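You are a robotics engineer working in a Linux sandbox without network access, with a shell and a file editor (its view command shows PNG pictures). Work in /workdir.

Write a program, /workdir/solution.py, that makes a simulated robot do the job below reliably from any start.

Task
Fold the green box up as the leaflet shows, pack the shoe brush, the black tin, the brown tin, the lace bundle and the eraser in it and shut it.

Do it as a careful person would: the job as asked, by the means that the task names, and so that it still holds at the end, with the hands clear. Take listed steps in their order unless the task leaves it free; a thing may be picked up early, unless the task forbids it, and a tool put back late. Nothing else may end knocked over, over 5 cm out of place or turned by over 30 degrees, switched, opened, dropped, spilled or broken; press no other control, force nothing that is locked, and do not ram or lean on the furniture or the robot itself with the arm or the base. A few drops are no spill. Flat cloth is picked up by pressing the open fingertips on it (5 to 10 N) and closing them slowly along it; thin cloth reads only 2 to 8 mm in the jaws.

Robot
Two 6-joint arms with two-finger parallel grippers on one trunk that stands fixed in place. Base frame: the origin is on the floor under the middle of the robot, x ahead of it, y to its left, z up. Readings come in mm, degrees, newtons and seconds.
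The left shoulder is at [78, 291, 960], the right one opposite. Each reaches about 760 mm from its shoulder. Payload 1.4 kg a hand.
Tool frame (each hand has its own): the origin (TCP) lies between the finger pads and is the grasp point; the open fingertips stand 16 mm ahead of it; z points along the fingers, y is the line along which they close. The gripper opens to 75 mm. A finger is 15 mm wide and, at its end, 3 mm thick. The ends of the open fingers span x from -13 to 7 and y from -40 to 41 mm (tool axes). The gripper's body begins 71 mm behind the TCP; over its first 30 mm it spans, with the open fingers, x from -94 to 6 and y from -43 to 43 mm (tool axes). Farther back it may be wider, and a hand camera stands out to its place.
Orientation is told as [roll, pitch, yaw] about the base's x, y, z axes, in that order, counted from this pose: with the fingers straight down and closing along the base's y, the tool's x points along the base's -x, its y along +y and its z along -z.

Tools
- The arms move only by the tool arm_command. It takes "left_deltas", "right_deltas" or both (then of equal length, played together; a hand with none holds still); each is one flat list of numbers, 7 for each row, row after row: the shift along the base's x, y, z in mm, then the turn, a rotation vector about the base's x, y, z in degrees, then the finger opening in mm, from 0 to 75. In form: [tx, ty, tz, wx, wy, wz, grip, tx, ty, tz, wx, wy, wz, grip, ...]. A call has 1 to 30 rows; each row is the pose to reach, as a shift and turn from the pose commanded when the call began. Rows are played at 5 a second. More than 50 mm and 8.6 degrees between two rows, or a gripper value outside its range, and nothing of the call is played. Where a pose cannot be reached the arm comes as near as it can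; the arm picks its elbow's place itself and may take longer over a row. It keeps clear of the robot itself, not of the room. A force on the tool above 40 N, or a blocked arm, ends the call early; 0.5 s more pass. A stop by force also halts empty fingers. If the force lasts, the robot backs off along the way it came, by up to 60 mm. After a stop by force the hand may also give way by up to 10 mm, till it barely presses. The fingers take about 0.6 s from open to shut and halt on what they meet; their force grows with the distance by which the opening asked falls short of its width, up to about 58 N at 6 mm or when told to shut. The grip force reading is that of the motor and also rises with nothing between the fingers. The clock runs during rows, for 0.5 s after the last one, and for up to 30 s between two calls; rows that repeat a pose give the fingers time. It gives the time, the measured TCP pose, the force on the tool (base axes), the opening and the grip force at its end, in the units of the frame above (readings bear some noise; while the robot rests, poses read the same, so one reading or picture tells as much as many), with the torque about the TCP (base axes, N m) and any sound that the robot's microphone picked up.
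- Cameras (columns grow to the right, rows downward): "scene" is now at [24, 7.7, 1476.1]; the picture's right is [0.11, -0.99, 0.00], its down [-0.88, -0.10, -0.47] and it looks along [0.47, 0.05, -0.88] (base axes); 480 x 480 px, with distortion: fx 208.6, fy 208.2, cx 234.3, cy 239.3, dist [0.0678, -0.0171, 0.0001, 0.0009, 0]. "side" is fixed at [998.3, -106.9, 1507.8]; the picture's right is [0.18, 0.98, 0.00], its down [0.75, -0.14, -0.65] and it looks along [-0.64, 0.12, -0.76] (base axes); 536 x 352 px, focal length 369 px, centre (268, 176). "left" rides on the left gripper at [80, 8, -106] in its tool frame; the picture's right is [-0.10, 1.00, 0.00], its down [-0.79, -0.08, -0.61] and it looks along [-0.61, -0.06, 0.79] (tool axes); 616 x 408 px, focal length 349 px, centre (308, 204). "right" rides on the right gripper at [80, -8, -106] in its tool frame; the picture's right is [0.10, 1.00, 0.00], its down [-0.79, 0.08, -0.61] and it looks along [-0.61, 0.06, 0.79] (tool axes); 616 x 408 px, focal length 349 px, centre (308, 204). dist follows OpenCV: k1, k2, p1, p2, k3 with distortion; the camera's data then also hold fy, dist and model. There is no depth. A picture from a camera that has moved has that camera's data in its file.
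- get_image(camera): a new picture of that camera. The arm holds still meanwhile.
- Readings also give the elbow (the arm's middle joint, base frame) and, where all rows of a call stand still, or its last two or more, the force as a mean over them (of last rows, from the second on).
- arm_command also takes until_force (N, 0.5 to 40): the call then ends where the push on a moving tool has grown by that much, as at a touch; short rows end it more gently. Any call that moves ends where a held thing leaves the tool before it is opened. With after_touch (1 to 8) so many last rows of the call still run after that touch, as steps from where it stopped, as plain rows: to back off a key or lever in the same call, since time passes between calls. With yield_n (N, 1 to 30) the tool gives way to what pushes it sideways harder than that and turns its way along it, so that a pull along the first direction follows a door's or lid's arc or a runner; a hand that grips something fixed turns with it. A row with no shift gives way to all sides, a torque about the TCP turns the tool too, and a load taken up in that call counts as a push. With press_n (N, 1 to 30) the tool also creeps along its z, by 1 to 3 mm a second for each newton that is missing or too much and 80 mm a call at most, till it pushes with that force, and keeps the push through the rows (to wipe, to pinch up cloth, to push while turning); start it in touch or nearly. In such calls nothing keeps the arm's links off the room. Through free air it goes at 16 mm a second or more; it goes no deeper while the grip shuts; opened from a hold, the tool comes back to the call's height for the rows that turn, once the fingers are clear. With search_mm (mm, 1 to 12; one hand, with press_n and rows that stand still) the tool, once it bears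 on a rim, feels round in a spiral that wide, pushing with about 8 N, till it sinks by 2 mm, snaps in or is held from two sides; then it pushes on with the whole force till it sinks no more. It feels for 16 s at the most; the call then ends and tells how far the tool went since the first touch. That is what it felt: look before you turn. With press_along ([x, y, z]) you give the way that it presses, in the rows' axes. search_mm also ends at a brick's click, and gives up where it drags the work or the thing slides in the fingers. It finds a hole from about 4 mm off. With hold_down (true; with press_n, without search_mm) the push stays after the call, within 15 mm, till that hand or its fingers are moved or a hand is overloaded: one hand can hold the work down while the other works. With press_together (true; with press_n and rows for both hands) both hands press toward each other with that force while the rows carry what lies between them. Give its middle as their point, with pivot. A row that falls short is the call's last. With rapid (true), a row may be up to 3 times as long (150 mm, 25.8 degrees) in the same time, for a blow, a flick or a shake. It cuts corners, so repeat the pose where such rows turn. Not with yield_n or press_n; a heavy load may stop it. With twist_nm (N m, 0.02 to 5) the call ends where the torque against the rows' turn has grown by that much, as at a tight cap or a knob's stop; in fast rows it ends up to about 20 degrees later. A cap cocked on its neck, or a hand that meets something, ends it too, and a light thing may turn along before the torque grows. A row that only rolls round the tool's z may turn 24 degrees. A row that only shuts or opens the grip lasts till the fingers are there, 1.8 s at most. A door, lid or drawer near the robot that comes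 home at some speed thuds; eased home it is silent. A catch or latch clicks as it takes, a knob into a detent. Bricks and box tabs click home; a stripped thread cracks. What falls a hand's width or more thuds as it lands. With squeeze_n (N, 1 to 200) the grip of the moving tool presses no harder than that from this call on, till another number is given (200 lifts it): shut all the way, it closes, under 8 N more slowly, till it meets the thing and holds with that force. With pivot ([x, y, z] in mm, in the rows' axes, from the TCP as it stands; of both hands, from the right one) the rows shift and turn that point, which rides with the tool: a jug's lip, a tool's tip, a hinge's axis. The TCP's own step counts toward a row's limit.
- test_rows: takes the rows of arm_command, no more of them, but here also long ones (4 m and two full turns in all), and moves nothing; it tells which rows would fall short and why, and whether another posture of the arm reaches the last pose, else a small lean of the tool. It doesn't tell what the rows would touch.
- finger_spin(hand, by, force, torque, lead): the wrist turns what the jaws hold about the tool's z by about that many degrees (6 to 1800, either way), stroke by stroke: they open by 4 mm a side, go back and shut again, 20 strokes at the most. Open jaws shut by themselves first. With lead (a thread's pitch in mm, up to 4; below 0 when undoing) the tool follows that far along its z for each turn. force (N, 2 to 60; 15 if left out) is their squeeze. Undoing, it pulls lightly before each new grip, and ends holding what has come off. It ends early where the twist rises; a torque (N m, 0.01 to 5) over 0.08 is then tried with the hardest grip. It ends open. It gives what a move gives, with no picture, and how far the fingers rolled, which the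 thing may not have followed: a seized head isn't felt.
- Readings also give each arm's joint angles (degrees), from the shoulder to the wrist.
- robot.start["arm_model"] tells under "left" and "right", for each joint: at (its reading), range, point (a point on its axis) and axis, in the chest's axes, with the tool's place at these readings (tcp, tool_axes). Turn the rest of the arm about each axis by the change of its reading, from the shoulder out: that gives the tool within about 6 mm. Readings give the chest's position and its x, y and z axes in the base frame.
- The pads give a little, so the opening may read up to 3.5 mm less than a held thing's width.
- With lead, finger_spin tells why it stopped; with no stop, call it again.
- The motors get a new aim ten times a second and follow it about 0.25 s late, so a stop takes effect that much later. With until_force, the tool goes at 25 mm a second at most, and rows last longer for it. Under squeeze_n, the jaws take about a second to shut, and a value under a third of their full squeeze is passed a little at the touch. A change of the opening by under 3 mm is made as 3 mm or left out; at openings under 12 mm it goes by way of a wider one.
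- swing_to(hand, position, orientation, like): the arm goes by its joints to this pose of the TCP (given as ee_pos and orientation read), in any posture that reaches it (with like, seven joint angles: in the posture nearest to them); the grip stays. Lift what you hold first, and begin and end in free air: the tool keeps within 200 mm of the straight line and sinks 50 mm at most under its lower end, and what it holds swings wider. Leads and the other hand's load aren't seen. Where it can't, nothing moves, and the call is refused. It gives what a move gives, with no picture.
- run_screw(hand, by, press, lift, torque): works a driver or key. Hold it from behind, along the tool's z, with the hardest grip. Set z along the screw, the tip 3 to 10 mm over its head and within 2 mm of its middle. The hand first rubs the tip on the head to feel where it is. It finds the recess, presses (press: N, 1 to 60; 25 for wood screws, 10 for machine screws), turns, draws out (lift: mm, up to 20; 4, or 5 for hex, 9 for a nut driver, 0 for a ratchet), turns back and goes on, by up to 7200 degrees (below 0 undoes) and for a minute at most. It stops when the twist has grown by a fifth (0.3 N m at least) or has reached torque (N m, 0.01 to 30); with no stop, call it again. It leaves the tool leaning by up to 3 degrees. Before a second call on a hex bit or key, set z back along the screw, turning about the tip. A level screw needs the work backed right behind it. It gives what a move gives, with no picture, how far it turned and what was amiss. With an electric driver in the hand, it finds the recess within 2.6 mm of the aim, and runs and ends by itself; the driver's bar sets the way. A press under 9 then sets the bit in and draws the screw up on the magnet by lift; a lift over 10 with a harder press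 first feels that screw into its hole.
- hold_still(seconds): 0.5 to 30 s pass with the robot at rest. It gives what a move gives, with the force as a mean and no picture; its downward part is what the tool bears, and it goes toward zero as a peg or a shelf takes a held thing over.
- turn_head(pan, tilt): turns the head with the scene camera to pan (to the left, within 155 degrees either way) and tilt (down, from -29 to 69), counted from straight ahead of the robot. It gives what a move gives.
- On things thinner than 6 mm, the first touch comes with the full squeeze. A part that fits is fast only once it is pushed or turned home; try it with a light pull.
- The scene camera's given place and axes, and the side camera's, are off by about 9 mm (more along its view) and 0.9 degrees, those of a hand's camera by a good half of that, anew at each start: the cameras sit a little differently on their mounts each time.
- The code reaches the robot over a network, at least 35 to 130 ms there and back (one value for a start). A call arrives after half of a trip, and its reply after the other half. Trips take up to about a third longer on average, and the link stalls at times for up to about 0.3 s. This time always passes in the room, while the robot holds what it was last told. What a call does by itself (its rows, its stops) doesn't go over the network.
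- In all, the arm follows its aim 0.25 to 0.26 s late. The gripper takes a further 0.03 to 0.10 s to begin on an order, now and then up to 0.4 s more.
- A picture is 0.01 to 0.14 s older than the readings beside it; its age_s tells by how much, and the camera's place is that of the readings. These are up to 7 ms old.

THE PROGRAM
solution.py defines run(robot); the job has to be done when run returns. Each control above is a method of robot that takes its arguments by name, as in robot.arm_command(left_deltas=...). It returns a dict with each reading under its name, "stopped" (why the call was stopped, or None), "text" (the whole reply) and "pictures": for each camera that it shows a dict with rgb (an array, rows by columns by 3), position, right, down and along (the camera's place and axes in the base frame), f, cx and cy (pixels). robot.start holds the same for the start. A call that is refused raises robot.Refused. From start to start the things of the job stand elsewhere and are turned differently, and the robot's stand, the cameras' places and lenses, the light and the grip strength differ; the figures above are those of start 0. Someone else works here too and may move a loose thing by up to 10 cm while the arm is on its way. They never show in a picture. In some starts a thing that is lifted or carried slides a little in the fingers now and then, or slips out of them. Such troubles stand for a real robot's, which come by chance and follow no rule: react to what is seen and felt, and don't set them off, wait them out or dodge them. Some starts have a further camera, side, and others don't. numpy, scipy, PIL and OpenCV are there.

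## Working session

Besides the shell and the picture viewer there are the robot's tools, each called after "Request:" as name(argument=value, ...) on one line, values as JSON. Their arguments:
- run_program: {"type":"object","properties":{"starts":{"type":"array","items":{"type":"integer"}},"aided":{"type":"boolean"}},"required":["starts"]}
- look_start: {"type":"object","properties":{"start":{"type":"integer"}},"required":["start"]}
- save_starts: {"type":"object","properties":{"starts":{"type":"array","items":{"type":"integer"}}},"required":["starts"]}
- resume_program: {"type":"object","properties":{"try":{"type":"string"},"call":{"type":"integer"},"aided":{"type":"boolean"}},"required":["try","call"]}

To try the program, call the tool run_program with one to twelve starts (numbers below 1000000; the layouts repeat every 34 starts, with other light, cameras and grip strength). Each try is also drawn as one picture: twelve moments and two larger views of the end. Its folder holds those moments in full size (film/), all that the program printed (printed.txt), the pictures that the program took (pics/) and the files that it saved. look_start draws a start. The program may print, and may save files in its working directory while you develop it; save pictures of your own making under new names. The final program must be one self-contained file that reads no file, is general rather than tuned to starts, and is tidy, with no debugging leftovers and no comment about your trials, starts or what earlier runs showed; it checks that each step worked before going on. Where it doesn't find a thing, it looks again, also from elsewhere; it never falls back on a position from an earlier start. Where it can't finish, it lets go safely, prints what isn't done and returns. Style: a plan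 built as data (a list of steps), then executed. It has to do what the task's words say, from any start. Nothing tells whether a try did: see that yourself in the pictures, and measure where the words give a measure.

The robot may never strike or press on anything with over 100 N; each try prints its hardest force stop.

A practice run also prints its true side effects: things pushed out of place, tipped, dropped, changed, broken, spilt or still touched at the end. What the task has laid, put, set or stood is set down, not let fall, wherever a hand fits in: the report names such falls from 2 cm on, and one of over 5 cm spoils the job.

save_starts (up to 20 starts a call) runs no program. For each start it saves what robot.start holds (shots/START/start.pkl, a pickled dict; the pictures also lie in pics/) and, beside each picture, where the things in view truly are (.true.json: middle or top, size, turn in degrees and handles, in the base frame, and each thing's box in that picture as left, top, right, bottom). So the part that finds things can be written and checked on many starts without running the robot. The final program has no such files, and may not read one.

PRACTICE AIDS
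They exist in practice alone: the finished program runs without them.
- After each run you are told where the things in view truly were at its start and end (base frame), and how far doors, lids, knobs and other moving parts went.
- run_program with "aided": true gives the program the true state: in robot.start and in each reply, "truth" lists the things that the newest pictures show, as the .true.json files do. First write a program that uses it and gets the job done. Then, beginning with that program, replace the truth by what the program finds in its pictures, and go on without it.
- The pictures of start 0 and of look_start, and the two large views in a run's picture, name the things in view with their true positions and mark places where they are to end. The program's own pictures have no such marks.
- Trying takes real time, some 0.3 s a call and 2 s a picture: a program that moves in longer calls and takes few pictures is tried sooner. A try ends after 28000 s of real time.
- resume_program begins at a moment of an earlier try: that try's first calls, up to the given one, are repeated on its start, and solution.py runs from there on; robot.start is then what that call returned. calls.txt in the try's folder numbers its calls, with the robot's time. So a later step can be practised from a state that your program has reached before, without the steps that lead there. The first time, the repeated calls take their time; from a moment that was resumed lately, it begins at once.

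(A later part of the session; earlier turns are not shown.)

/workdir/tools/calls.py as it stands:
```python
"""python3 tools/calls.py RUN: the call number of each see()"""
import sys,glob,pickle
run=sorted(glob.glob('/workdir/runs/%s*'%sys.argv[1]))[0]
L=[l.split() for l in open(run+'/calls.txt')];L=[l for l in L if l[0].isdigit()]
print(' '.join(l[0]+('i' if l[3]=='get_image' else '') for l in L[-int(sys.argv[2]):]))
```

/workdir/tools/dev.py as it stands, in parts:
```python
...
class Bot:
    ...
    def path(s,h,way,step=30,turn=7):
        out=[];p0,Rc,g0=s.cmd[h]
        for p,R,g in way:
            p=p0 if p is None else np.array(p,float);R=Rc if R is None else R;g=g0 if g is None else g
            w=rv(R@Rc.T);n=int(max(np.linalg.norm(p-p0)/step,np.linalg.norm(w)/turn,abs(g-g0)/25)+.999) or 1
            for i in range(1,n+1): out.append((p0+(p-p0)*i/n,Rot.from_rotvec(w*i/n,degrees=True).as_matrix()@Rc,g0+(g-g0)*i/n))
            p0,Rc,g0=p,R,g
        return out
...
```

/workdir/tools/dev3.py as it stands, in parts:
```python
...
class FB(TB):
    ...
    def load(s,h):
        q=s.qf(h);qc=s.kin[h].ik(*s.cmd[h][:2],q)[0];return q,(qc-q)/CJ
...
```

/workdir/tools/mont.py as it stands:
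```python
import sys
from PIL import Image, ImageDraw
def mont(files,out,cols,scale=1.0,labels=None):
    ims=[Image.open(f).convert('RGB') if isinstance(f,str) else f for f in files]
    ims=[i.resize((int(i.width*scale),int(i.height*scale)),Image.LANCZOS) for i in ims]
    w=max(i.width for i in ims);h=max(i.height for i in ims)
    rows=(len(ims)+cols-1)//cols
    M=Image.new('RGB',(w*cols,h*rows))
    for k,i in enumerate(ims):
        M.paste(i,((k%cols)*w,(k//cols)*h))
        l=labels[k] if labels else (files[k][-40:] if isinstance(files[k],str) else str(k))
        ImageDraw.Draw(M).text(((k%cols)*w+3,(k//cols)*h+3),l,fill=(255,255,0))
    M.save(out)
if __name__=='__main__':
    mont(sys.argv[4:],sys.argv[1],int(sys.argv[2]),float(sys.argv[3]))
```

```bash
cd /workdir; grep -v '^  File\|^    ' runs/066_start12/printed.txt | cut -c1-200 | head -24; python3 tools/calls.py 066 150; python3 - <<'E'
import sys,glob;sys.path.insert(0,'/workdir/tools')
from mont import *
F=sorted(glob.glob('/workdir/runs/066_start12/pics/*.png'))
F=[f for f in F if 'left' in f][-10:]
L=[Image.open(f).convert('RGB').point(lambda v:int(255*(v/255)**0.7)).rotate(180) for f in F][1:]
mont(L,'/workdir/v/a.png',3,.7,[f[-12:] for f in F][1:]) 
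E
```

```text
resumed 1.0
  survey 0 -> 14 [446.2  29.6  52.3]
   plan 30.0 right ('left', -40, -15, 1) None
shut r at [-102.6   35.5   34.8] err [-1.6 -0.3 -3.1] rot [ 0.1 -0.2  0.1] push [-0.4 -0.3  1.1] g 2.0 #1 shut 486.0 40.0 41.0 (0, 742.0) 
 r at [-143.1   31.5   36.2] err [-0.2 -2.2 -3.7] rot [-0.1  0.  -0.2] push [-0.2  0.   1.2] g 2.0 #2 back 445.0 28.0 52.0 (0, 742.0) 
#3 end 445.0 28.0 52.0 (0, 741.0) 
   plan 14.9 left (array([135., 286.]), array([-0.5, -0.9]), -1, 162, {'back': 42.0, 'tuck': -25}) (array([ 0., 10.,  3.]), np.int64(17))
shut l at [133.7 199.  160.2] err [-1.3  0.1 -0.8] rot [0.2 0.8 0.2] push [0.7 0.5 0.5] g 2.0 #4 shut 445.0 28.0 52.0 (0, 741.0) rw=-0.6
half l at [119.4 172.9 175.6] err [ 0.1  0.8 -0.2] rot [ 0.3  0.3 -0.3] push [ 0.8 -0.  -0.3] g 2.0 #5 half 445.0 28.0 52.0 (0, 741.0) rw=53.4
top l at [ 64.4 189.5 166.5] err [ 3.6  0.7 -0.1] rot [-0.9  0.3  2.2] push [-1.6  0.5  1.6] g 2.0 #6 top 445.0 28.0 52.0 (0, 741.0) lid=17.3 rw=159.4
#7 end 445.0 28.0 52.0 (0, 741.0) rw=94.9
  survey 0 -> 13 [512.9  53.1  23. ]
   plan 30.0 right ('left', -40, -15, 1) None
shut r at [-103.7   36.4   34.3] err [-2.7  0.6 -3.7] rot [ 0.1  0.3 -0. ] push [-0.1 -0.4  1.5] g 2.0 #8 shut 443.0 25.0 52.0 (0, 742.0) 
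 r at [-7.6 43.7 36.6] err [-1.8  1.1 -3.4] rot [0.1 0.1 0.7] push [-0.3 -0.4  0.9] g 2.0 #9 back 510.0 55.0 24.0 (0, 743.0) 
#10 end 510.0 55.0 24.0 (0, 741.0) 
   plan 9.7 left (array([-135.,  286.]), array([ 0.5, -0.9]), 1, 162, {'back': 41.3, 'tuck': -25}) (array([-45.,  10.,   3.]), np.int64(17))
shut l at [-135.7  205.   154.5] err [-0.7 -0.5 -2.4] rot [ 0.3  0.4 -0.3] push [-3.1  2.4  3.2] g 2.0 #11 shut 510.0 55.0 24.0 (0, 741.0) lw=0.0
half l at [-118.7  176.5  172.6] err [ 0.6 -2.9 -0.5] rot [-0.4  0.3  0.2] push [-0.7  0.6  0.4] g 2.0 #12 half 510.0 55.0 24.0 (0, 741.0) lw=53.4 lid=17.3
top l at [-54.9 196.  159.3] err [ 6.   0.3 -3.7] rot [-1.  -2.3 -2.4] push [-1.5 -0.8  0.8] g 2.0 #13 top 510.0 55.0 24.0 (0, 741.0) lw=157.5 lid=18.2
#14 end 510.0 56.0 24.0 (0, 741.0) lw=93.8
  survey 0 -> 23 [432.7  65.2  -0.5]
   plan 30.0 right ('left', -40, -30, -1) None
shut r at [-102.3   31.7   33. ] err [-1.  -0.3 -3.3] rot [-0.3  0.2 -0.1] push [-0.2 -0.2  1.1] g 2.0 #15 shut 509.0 55.0 24.0 (0, 742.0) 
342i 343i 344 345 346 347i 348 349i 350 351 352i 353 354 355 356 357 358 359 360i 361i 362 363i 364 365 366i 367i 368 369 370 371 372i 373 374 375 376 377i 378 379i 380 381 382i 383 384 385 386 387 388 389 390 391 392i 393i 394 395i 396 397 398i 399i 400 401 402 403 404i 405 406 407 408 409 410 411i 412 413i 414 415 416i 417 418 419 420 421 422 423 424i 425i 426 427i 428 429 430i 431i 432 433 434 435 436i 437i 438i 439i 440i 441 442 443 444 445i 446 447i 448 449 450i 451 452 453 454 455 456 457i 458i 459 460i 461i 462 463 464 465 466i 467i 468 469 470i 471i 472 473i 474i 475 476i 477i 478 479i 480i 481 482i 483i 484 485 486i 487i 488 489i 490i 491i
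```

View /workdir/v/a.png

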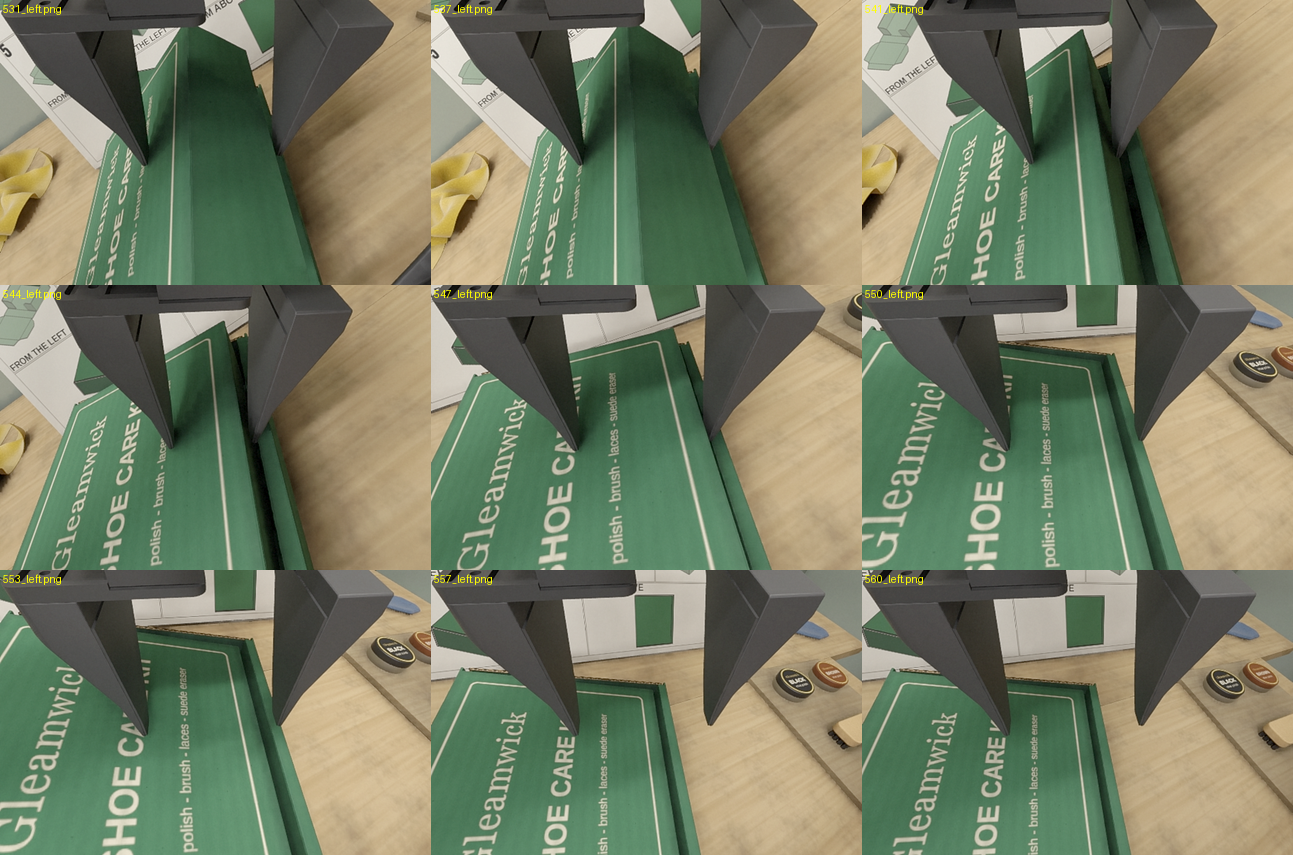

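```bash
cd /workdir; cat tools/cal.py tools/flat.py tools/cal2.py tools/cal3.py tools/geo.py; ls runs/006_start0 | head -30; cat tools/mont.py
```

```text
import numpy as np,cv2
from kin import *
from scipy.optimize import least_squares
M=lambda c:np.stack([c['right'],c['down'],c['along']],1)
def rvm(w): return Rot.from_rotvec(w,degrees=True).as_matrix()
def torque(K,q):
    p,R,P,A,F=K.chain(q)
    ms=[(1.5,1,(P[1]+P[2])/2),(1.0,2,(P[2]+P[3])/2),(.5,3,P[4]),(.4,4,P[5]),(.7,5,p+R@[-40,0,-100])]
    return np.array([sum(np.cross((c-P[j])/1000,[0,0,-9.8*m])@A[j] for m,k,c in ms if k>=j) for j in range(6)])
from scipy.ndimage import map_coordinates
RIM=np.array([(6.5,6,-2),(6.5,2.6,14.8),(6.5,1.8,16),(6.5,.2,16),(-5.5,0,16),(-24,0,-2.5)])
def tips(ims,cp,cR,c0,dbg=None):
    out=[]
    P=lambda X:(lambda d:d[...,:2]/d[...,2:]*c0['f']+[c0['cx']-.5,c0['cy']-.5])((X-cp)@cR)
    f=[cv2.GaussianBlur(np.sqrt(i[90:260].astype(np.float32)),(0,0),.8) for i in ims]
    gx=np.array([cv2.Sobel(i,-1,1,0) for i in f]).sum(3);gy=np.array([cv2.Sobel(i,-1,0,1) for i in f]).sum(3)
    for sg in(-1,1):
        q=P((RIM+[0,37.5,0])*[1,sg,1])-[0,90];pts=[];ns=[]
        for a,b in zip(q[:-1],q[1:]):
            L=np.linalg.norm(b-a);n=np.array([a[1]-b[1],b[0]-a[0]])/L*sg;k=int(min(L,14))
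            for t in(np.arange(k)+.5)/k: pts.append(a+(b-a)*t);ns.append(n)
        pts=np.array(pts);ns=np.array(ns)
        def score(D):
            u=D[:,None]+pts;at=lambda g:map_coordinates(g,[u[...,1],u[...,0]],order=1)
            return np.mean([np.clip(at(a)*ns[:,0]+at(b)*ns[:,1],-30,45) for a,b in zip(gx,gy)],0).mean(1)
        best=np.zeros(2)
        for r,st in((32,1),(1.2,.15)):
            D=best+np.stack(np.meshgrid(*[np.arange(-r,r+.01,st)]*2),-1).reshape(-1,2);sc=score(D);best=D[sc.argmax()]
        if dbg is not None: dbg.append((pts+best+[0,90],sc.max()))
        out.append(P(np.array([6.5,sg*38.5,16]))+best)
    return np.array(out)
FLEX=np.array([0,.05,.02,.3,.3,0]);LASH=np.array([0,0,0,.15,.15,.3])
class Cal:
    def __init__(s,K): s.K=K;s.x=np.zeros(27)
    def dq(s,q,x,t=None):
        t=torque(s.K,q) if t is None else t
        return x[:6]+(FLEX+x[15:21])*t+(LASH+x[21:27])*np.tanh(t*10)
    def true(s,q,x=None,t=None):
        x=s.x if x is None else x
        p,R=s.K.fk(q+s.dq(q,x,t));return p+x[12:15],R
    def read(s,p,R,q):
        qt,e=s.K.ik(p-s.x[12:15],R,q+s.dq(q,s.x));q=qt-s.dq(qt-s.x[:6],s.x)
        return (*s.K.fk(q),q,e)
    def cam(s,pt,Rt,x=None):
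        x=s.x if x is None else x
        return pt+Rt@(s.cp+x[6:9]),Rt@rvm(x[9:12])@s.cR
    def fit(s,D,ims,c0):
        K=s.K;Q=[K.ik(p,R,q)[0] for h,q,p,R,c,F in D];T=[torque(K,q) for q in Q]
        s.cp=np.mean([R.T@(c['position']-p) for h,q,p,R,c,F in D],0);s.cR=Rot.from_matrix([R.T@M(c) for h,q,p,R,c,F in D]).mean().as_matrix()
        tc=-s.cR.T@s.cp;s.dbg=[];tp=tips(ims,s.cp,s.cR,c0,s.dbg)
        def res(x,raw=False):
            out=[]
            for d,q,t in zip(D,Q,T):
                cp,cR=s.cam(*s.true(q,x,t),x);k=d[5]['cam']
                out.append(np.r_[cp+cR@tc-k['position']-M(k)@tc,rv(cR@M(k).T)*3])
            cp,cR=s.cam(np.zeros(3),np.eye(3),x);d=(np.array([[6.5,-38.5,16],[6.5,38.5,16]])-cp)@cR
            e=(d[:,:2]/d[:,2:]*c0['f']+[c0['cx']-.5,c0['cy']-.5]-tp).ravel()
            if raw: return np.array(out),e
            return np.r_[np.ravel(out)/.8,e/.5,x[:6]/3,x[6:9]/4,x[9:12]/.5,x[12:15]/12,x[15:21]/[.01,.04,.04,.2,.2,.01],x[21:27]/.15]
        s.x=least_squares(res,s.x,loss='soft_l1',f_scale=2).x;return res(s.x,True)
import numpy as np,cv2
from geo import proj
from scipy.spatial.transform import Rotation as Rot
from scipy.ndimage import map_coordinates
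from scipy.optimize import least_squares
half=[(0,-203.3),(40,-203.3),(41,-206.3),(72,-206.3),(73,-203.3),(95.5,-203.3),(98.3,-151.5),(101.5,-145),(104.5,-148),(143,-148),(152.3,-129),(152.3,-88),(154.4,-88),(154.4,88),(152.3,88),(152.3,129),(143,148),(104.5,148),(97,150),(106,152.5),(113,157),(124,169),(132,181.5),(141.7,200),(141.7,293.5),(97,310.5),(97,317.5),(92,317.5),(80,362),(0,362)]
def samples(step=4):
    P=[];N=[];I=[]
    for sg in(1,-1):
        for k,(a,b) in enumerate(zip(half[:-1],half[1:])):
            a=np.array(a,float)*[sg,1];b=np.array(b,float)*[sg,1];L=np.linalg.norm(b-a)
            if L<12: continue
            n=np.array([b[1]-a[1],a[0]-b[0]])/L*sg
            for t in np.arange(4,L-3,step): P.append(a+(b-a)*t/L);N.append(n);I.append(k)
    return np.array(P),np.array(N),np.array(I)
CP=np.array([(s*101.5,v) for s in(1,-1) for v in range(-78,80,6)]+[(s*97,v) for s in(1,-1) for v in range(160,305,6)]+[(u,v) for v in(91.5,144.5,317.5) for u in range(-85,86,6)]+[(u,-91.5) for u in range(-30,31,6)],float)
CN=np.array([(1,0) if abs(p[0])>90 else (0,1) for p in CP],float)
def moved(c,x,ctr):
    R=Rot.from_rotvec(x[3:]/300).as_matrix();c=dict(c)
    c['position']=R@(c['position']-ctr)+ctr+x[:3]
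    for k in('right','down','along'): c[k]=R@c[k]
    return c
def fit(c,ctr,yaw,rngs=(25,15,10,6,4,3,3),coarse=True,z=743.):
    a=np.radians(yaw);A=np.array([[np.cos(a),-np.sin(a)],[np.sin(a),np.cos(a)]])
    P,N,I=samples();W=lambda p:np.concatenate([p@A.T+ctr[:2],np.full(p.shape[:-1]+(1,),z)],-1)
    f=c['rgb'].astype(np.float32)+4;g=np.log(f[...,1]/f[...,0]);lum=np.log(f[...,1])
    ctr3=np.array([ctr[0],ctr[1],z]);sm=cv2.blur(f,(3,3))
    wood=((np.log(sm[...,0]/sm[...,2])>0.25)&(sm[...,0]>70)&(sm[...,0]>sm[...,1])).astype(float)
    grn=((np.log(sm[...,1]/sm[...,0])>0.2)&(sm[...,1]>40)&(sm[...,1]>sm[...,2])).astype(float)
    lim=np.array(g.shape[::-1])-2
    at=lambda im,q:map_coordinates(im,[q[...,1],q[...,0]],order=1)
    x=np.zeros(6)
    if coarse:
        U,V=np.meshgrid(np.arange(-230,230,2.),np.arange(-280,440,2.));G=W(np.stack([U,V],-1))
        m=at(grn-wood,proj(c,G))*((G-c['position'])@c['along']>30)
        T=np.zeros(U.shape,np.float32);poly=np.array(half+[(-u,v) for u,v in half[::-1]])
        cv2.fillPoly(T,[np.int32((poly+[230,280])/2)],1);T=(2*T-1)[30:-30,30:-30]
        s=cv2.matchTemplate(m.astype(np.float32),T,cv2.TM_CCORR);j,i=np.unravel_index(s.argmax(),s.shape)
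        x[:2]=-A@np.array([i-30,j-30])*2
    for rng in rngs:
        cc=moved(c,x,ctr3);t=np.linspace(-rng-3,rng+3,int(4*rng+13))
        q=proj(cc,W(P[:,None]+N[:,None]*t[:,None]))
        ok=((W(P)-cc['position'])@cc['along']>30)
        ins=((q>1)&(q<lim)).all(2)
        v=at(g,q);d=(v[:,:-12]-v[:,12:])*(at(wood,q)[:,12:]>.5)*(at(grn,q)[:,:-12]>.5)*ins[:,12:]*ins[:,:-12]
        d=cv2.blur(d,(7,1))*(d>0)
        k=d.argmax(1);i=np.arange(len(P));ok&=d[i,k]>0.2
        seg=v[i[:,None],k[:,None]+np.arange(13)];fr=np.clip((seg-seg[:,-1:])/(seg[:,:1]-seg[:,-1:]+1e-9),0,1).sum(1)-.5
        te=t[k]+fr*(t[1]-t[0])
        PP,NN,TE,II=P[ok],N[ok],te[ok],I[ok]
        if rng<=6:
            t=np.linspace(-8,8,33);T=np.stack([-CN[:,1],CN[:,0]],1)
            q=proj(cc,W(CP[:,None,None]+CN[:,None,None]*t[:,None,None]+T[:,None,None]*np.arange(-3,4.)[:,None]))
            o=(at(grn,q).min((1,2))>.9)&((W(CP)-cc['position'])@cc['along']>30)
            v=cv2.GaussianBlur(at(lum,q).mean(2),(9,1),2.5,sigmaY=.01);d=(v[:,:-16]+v[:,16:])/2-v[:,8:-8];k=d[:,1:-1].argmax(1)+1;i=np.arange(len(CP))
            o&=d[i,k]>.03;tc=t[8+k]+.25*(d[i,k+1]-d[i,k-1])/np.maximum(2*d[i,k]-d[i,k+1]-d[i,k-1],1e-3)
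            PP,NN,TE,II=np.r_[PP,CP[o]],np.r_[NN,CN[o]],np.r_[TE,tc[o]],np.r_[II,100+np.round(abs(CP[o]*CN[o]).sum(1))]
        if len(PP)<30: return None
        e=proj(cc,W(PP+NN*TE[:,None]));T=np.stack([-NN[:,1],NN[:,0]],1)
        tt=(proj(cc,W(PP+T))-proj(cc,W(PP)));n=np.stack([tt[:,1],-tt[:,0]],1);n/=np.linalg.norm(n,axis=1)[:,None]
        r=least_squares(lambda x:np.r_[((proj(moved(c,x,ctr3),W(PP))-e)*n).sum(1),x/30],x,loss='soft_l1',f_scale=rng/6);x=r.x
    return dict(cam=moved(c,x,ctr3),n=len(PP),med=np.median(abs(r.fun[:-6])),x=x,P=W(PP),e=e,nn=n,te=TE,I=II,sd=np.sqrt(np.diag(np.linalg.inv(r.jac.T@r.jac)))*.5)
import sys;sys.path.insert(0,'/workdir/tools')
from flat import *;from kin import *;import pickle
np.set_printoptions(precision=1,suppress=True,linewidth=200)
M=lambda c:np.stack([c['right'],c['down'],c['along']],1)
def torque(K,q):
    p,R,P,A,F=K.chain(q)
    ms=[(1.5,1,(P[1]+P[2])/2),(1.0,2,(P[2]+P[3])/2),(.5,3,P[4]),(.4,4,P[5]),(.7,5,p+R@[-40,0,-100])]
    return np.array([sum(np.cross((c-P[j])/1000,[0,0,-9.8*m])@A[j] for m,k,c in ms if k>=j) for j in range(6)])
for run,s in(('runs/006_start0',0),('runs/006_start12',12)):
    st=pickle.load(open(f'shots/{s}/start.pkl','rb'));D=pickle.load(open(run+'/fits.pkl','rb'))
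    for h in('left','right'):
        K=Kin(st,h);d=[x for x in D if x[0]==h and x[5]['n']>100 and np.abs(x[5]['x'][:3]).max()<50 and not(h=='right' and x[5]['n']==103)]
        T=[torque(K,x[1]) for x in d]
        for mode in('off','off+geo','off+flex','off+flex+lash','all'):
            def res(x,raw=False):
                out=[]
                for (h_,q,p,R,c,F),t in zip(d,T):
                    dq=x[:6].copy()
                    if 'flex' in mode or mode=='all': dq+=x[15:21]*t
                    if 'lash' in mode or mode=='all': dq+=x[21:27]*np.tanh(t*10)
                    p0,Ra=K.fk(q);p1,Rb=K.fk(q+dq);dR=Rb@Ra.T
                    pt=p+p1-p0+np.r_[x[12:14],0]+(x[27:30] if 'geo' in mode or mode=='all' else 0);Rt=dR@R
                    cp=pt+Rt@(R.T@(c['position']-p)+x[6:9]);cR=Rt@Rot.from_rotvec(x[9:12],degrees=True).as_matrix()@R.T@M(c)
                    k=F['cam'];tc=M(c).T@(p-c['position'])
                    out.append(np.r_[cp+cR@tc-k['position']-M(k)@tc,rv(cR@M(k).T)*3])
                if raw: return np.array(out)
                return np.r_[np.ravel(out),x[:6]/3,x[6:9]/4,x[9:12]/.6,x[12:15]*2,x[15:21]*2,x[21:27],x[27:30]/5]
            r=least_squares(res,np.zeros(30));e=res(r.x,True)
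            print(s,h,len(d),mode,'rms',np.sqrt((e**2).mean(0)),'off',r.x[:6],'mount',r.x[6:12],'flex',r.x[15:21]*10,'lash',r.x[21:27],r.x[27:])
import sys;sys.path.insert(0,'/workdir/tools')
from cal import *;import pickle,glob
np.set_printoptions(precision=1,suppress=True,linewidth=200)
L=[]
from mont import *
for run,s in(('runs/006_start0',0),('runs/006_start12',12)):
    st=pickle.load(open(f'shots/{s}/start.pkl','rb'));D=pickle.load(open(run+'/fits.pkl','rb'));C={}
    R=[pickle.load(open(f,'rb')) for f in sorted(glob.glob(run+'/p0*.pkl'))]
    for h in('left','right'):
        d=[x for x in D if x[0]==h and x[5]['n']>100 and np.abs(x[5]['x'][:3]).max()<50 and not(h=='right' and x[5]['n']==103)]
        tp=[r['pic']['rgb'] for r in R if r['cam']==h and r[h+'_grip_width']>70]
        C[h]=c=Cal(Kin(st,h));e,et=c.fit(d,tp,d[0][4]);print(s,h,[round(x[1]) for x in c.dbg],et,np.sqrt((e**2).mean(0)),c.x[:15],c.cp)
        for pts,_ in c.dbg:
            x,y=pts.mean(0).astype(int);im=cv2.resize(tp[0][y-30:y+35,x-30:x+30],None,fx=6,fy=6,interpolation=cv2.INTER_CUBIC)
            for p in pts: cv2.circle(im,tuple(np.int32((p-[x-30,y-30]+.5)*6)),1,(255,0,0),-1)
            L.append(Image.fromarray(im))
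    pickle.dump(C,open(f'cal{s}.pkl','wb'))
mont(L,'v/a.png',4)
import numpy as np, cv2
def ray(c,u,v):
    x=(u-c['cx'])/c['f']; y=(v-c['cy'])/c.get('fy',c['f'])
    if 'dist' in c:
        K=np.array([[c['f'],0,c['cx']],[0,c['fy'],c['cy']],[0,0,1.]])
        x,y=cv2.undistortPoints(np.array([[[u,v]]],float),K,np.array(c['dist'],float)).ravel()
    return np.array(c['along'])+x*np.array(c['right'])+y*np.array(c['down'])
def onz(c,u,v,z):
    r=ray(c,u,v);p=np.array(c['position']);return p+r*(z-p[2])/r[2]
import json
from PIL import Image
def load(path):
    c=json.load(open(path+'.json'))
    for k in('position','right','down','along'): c[k]=np.array(c[k],float)
    c['rgb']=np.array(Image.open(path+'.png').convert('RGB'));return c
def proj(c,P):
    d=np.asarray(P,float)-c['position']
    z=d@c['along'];x=d@c['right']/z;y=d@c['down']/z
    if 'dist' in c:
        k1,k2,p1,p2,k3=c['dist'];r=x*x+y*y;g=1+k1*r+k2*r*r+k3*r**3
        x,y=x*g+2*p1*x*y+p2*(r+2*x*x),y*g+p1*(r+2*y*y)+2*p2*x*y
    return np.stack([c['cx']+c['f']*x,c['cy']+c.get('fy',c['f'])*y],-1)
def rect(c,ctr,yaw,ur,vr,s=2,z=743):
    a=np.radians(yaw);U,V=np.meshgrid(np.arange(ur[0],ur[1],1/s),np.arange(vr[1],vr[0],-1/s))
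    P=np.stack([ctr[0]+U*np.cos(a)-V*np.sin(a),ctr[1]+U*np.sin(a)+V*np.cos(a),0*U+z],-1)
    q=proj(c,P).astype(np.float32)
    return cv2.remap(c['rgb'],q[...,0],q[...,1],cv2.INTER_CUBIC)
def grid(im,ur,vr,s,step=50):
    im=im.copy()
    for u in range(-400,400,step):
        for v in range(-400,500,step):
            x,y=int((u-ur[0])*s),int((vr[1]-v)*s)
            cv2.drawMarker(im,(x,y),(255,0,0),cv2.MARKER_CROSS,6)
            if u%100==0 and v%100==0: cv2.putText(im,f'{u},{v}',(x+3,y-3),0,0.35,(255,255,0))
    return im
calls.txt
film
film.png
fits.pkl
p001.pkl
p002.pkl
p003.pkl
p004.pkl
p005.pkl
p006.pkl
p007.pkl
p008.pkl
p009.pkl
p010.pkl
p011.pkl
p012.pkl
p013.pkl
p014.pkl
p015.pkl
p016.pkl
p017.pkl
p018.pkl
p019.pkl
p020.pkl
p021.pkl
p022.pkl
p023.pkl
p024.pkl
p025.pkl
p026.pkl
import sys
from PIL import Image, ImageDraw
def mont(files,out,cols,scale=1.0,labels=None):
    ims=[Image.open(f).convert('RGB') if isinstance(f,str) else f for f in files]
    ims=[i.resize((int(i.width*scale),int(i.height*scale)),Image.LANCZOS) for i in ims]
    w=max(i.width for i in ims);h=max(i.height for i in ims)
    rows=(len(ims)+cols-1)//cols
    M=Image.new('RGB',(w*cols,h*rows))
    for k,i in enumerate(ims):
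        M.paste(i,((k%cols)*w,(k//cols)*h))
        l=labels[k] if labels else (files[k][-40:] if isinstance(files[k],str) else str(k))
        ImageDraw.Draw(M).text(((k%cols)*w+3,(k//cols)*h+3),l,fill=(255,255,0))
    M.save(out)
if __name__=='__main__':
    mont(sys.argv[4:],sys.argv[1],int(sys.argv[2]),float(sys.argv[3]))
```

```bash
cd /workdir; ls shots/5 shots/5/pics; python3 - <<'E'
import sys,glob,pickle;sys.path.insert(0,'/workdir/tools')
from mont import *
N=[0,5,7,8,14,20,27,30,33]
L=[Image.fromarray(pickle.load(open(f'shots/{n}/start.pkl','rb'))['pictures']['scene']['rgb']).crop((60,90,420,370)) for n in N]
mont(L,'/workdir/v/a.png',3,1.5,[str(n) for n in N]) 
s=pickle.load(open(f'shots/5/start.pkl','rb'));print({k:v for k,v in s['pictures']['scene'].items() if k!='rgb'})
E
```

```text
shots/5:
pics
start.pkl

shots/5/pics:
000_left.json
000_left.png
000_left.true.json
000_right.json
000_right.png
000_right.true.json
000_scene.json
000_scene.png
000_scene.true.json
000_side.json
000_side.png
000_side.true.json
{'position': array([  20.9,   13.4, 1474.2]), 'right': array([ 0.1958, -0.9807,  0.    ]), 'down': array([-0.8775, -0.1752, -0.4464]), 'along': array([ 0.4378,  0.0874, -0.8948]), 'f': 192.8, 'cx': 234.3, 'cy': 239.3, 'fy': 192.4, 'dist': array([ 0.0678, -0.0171,  0.0001,  0.0009,  0.    ]), 'model': 'radial', 'age_s': 0.074}
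```

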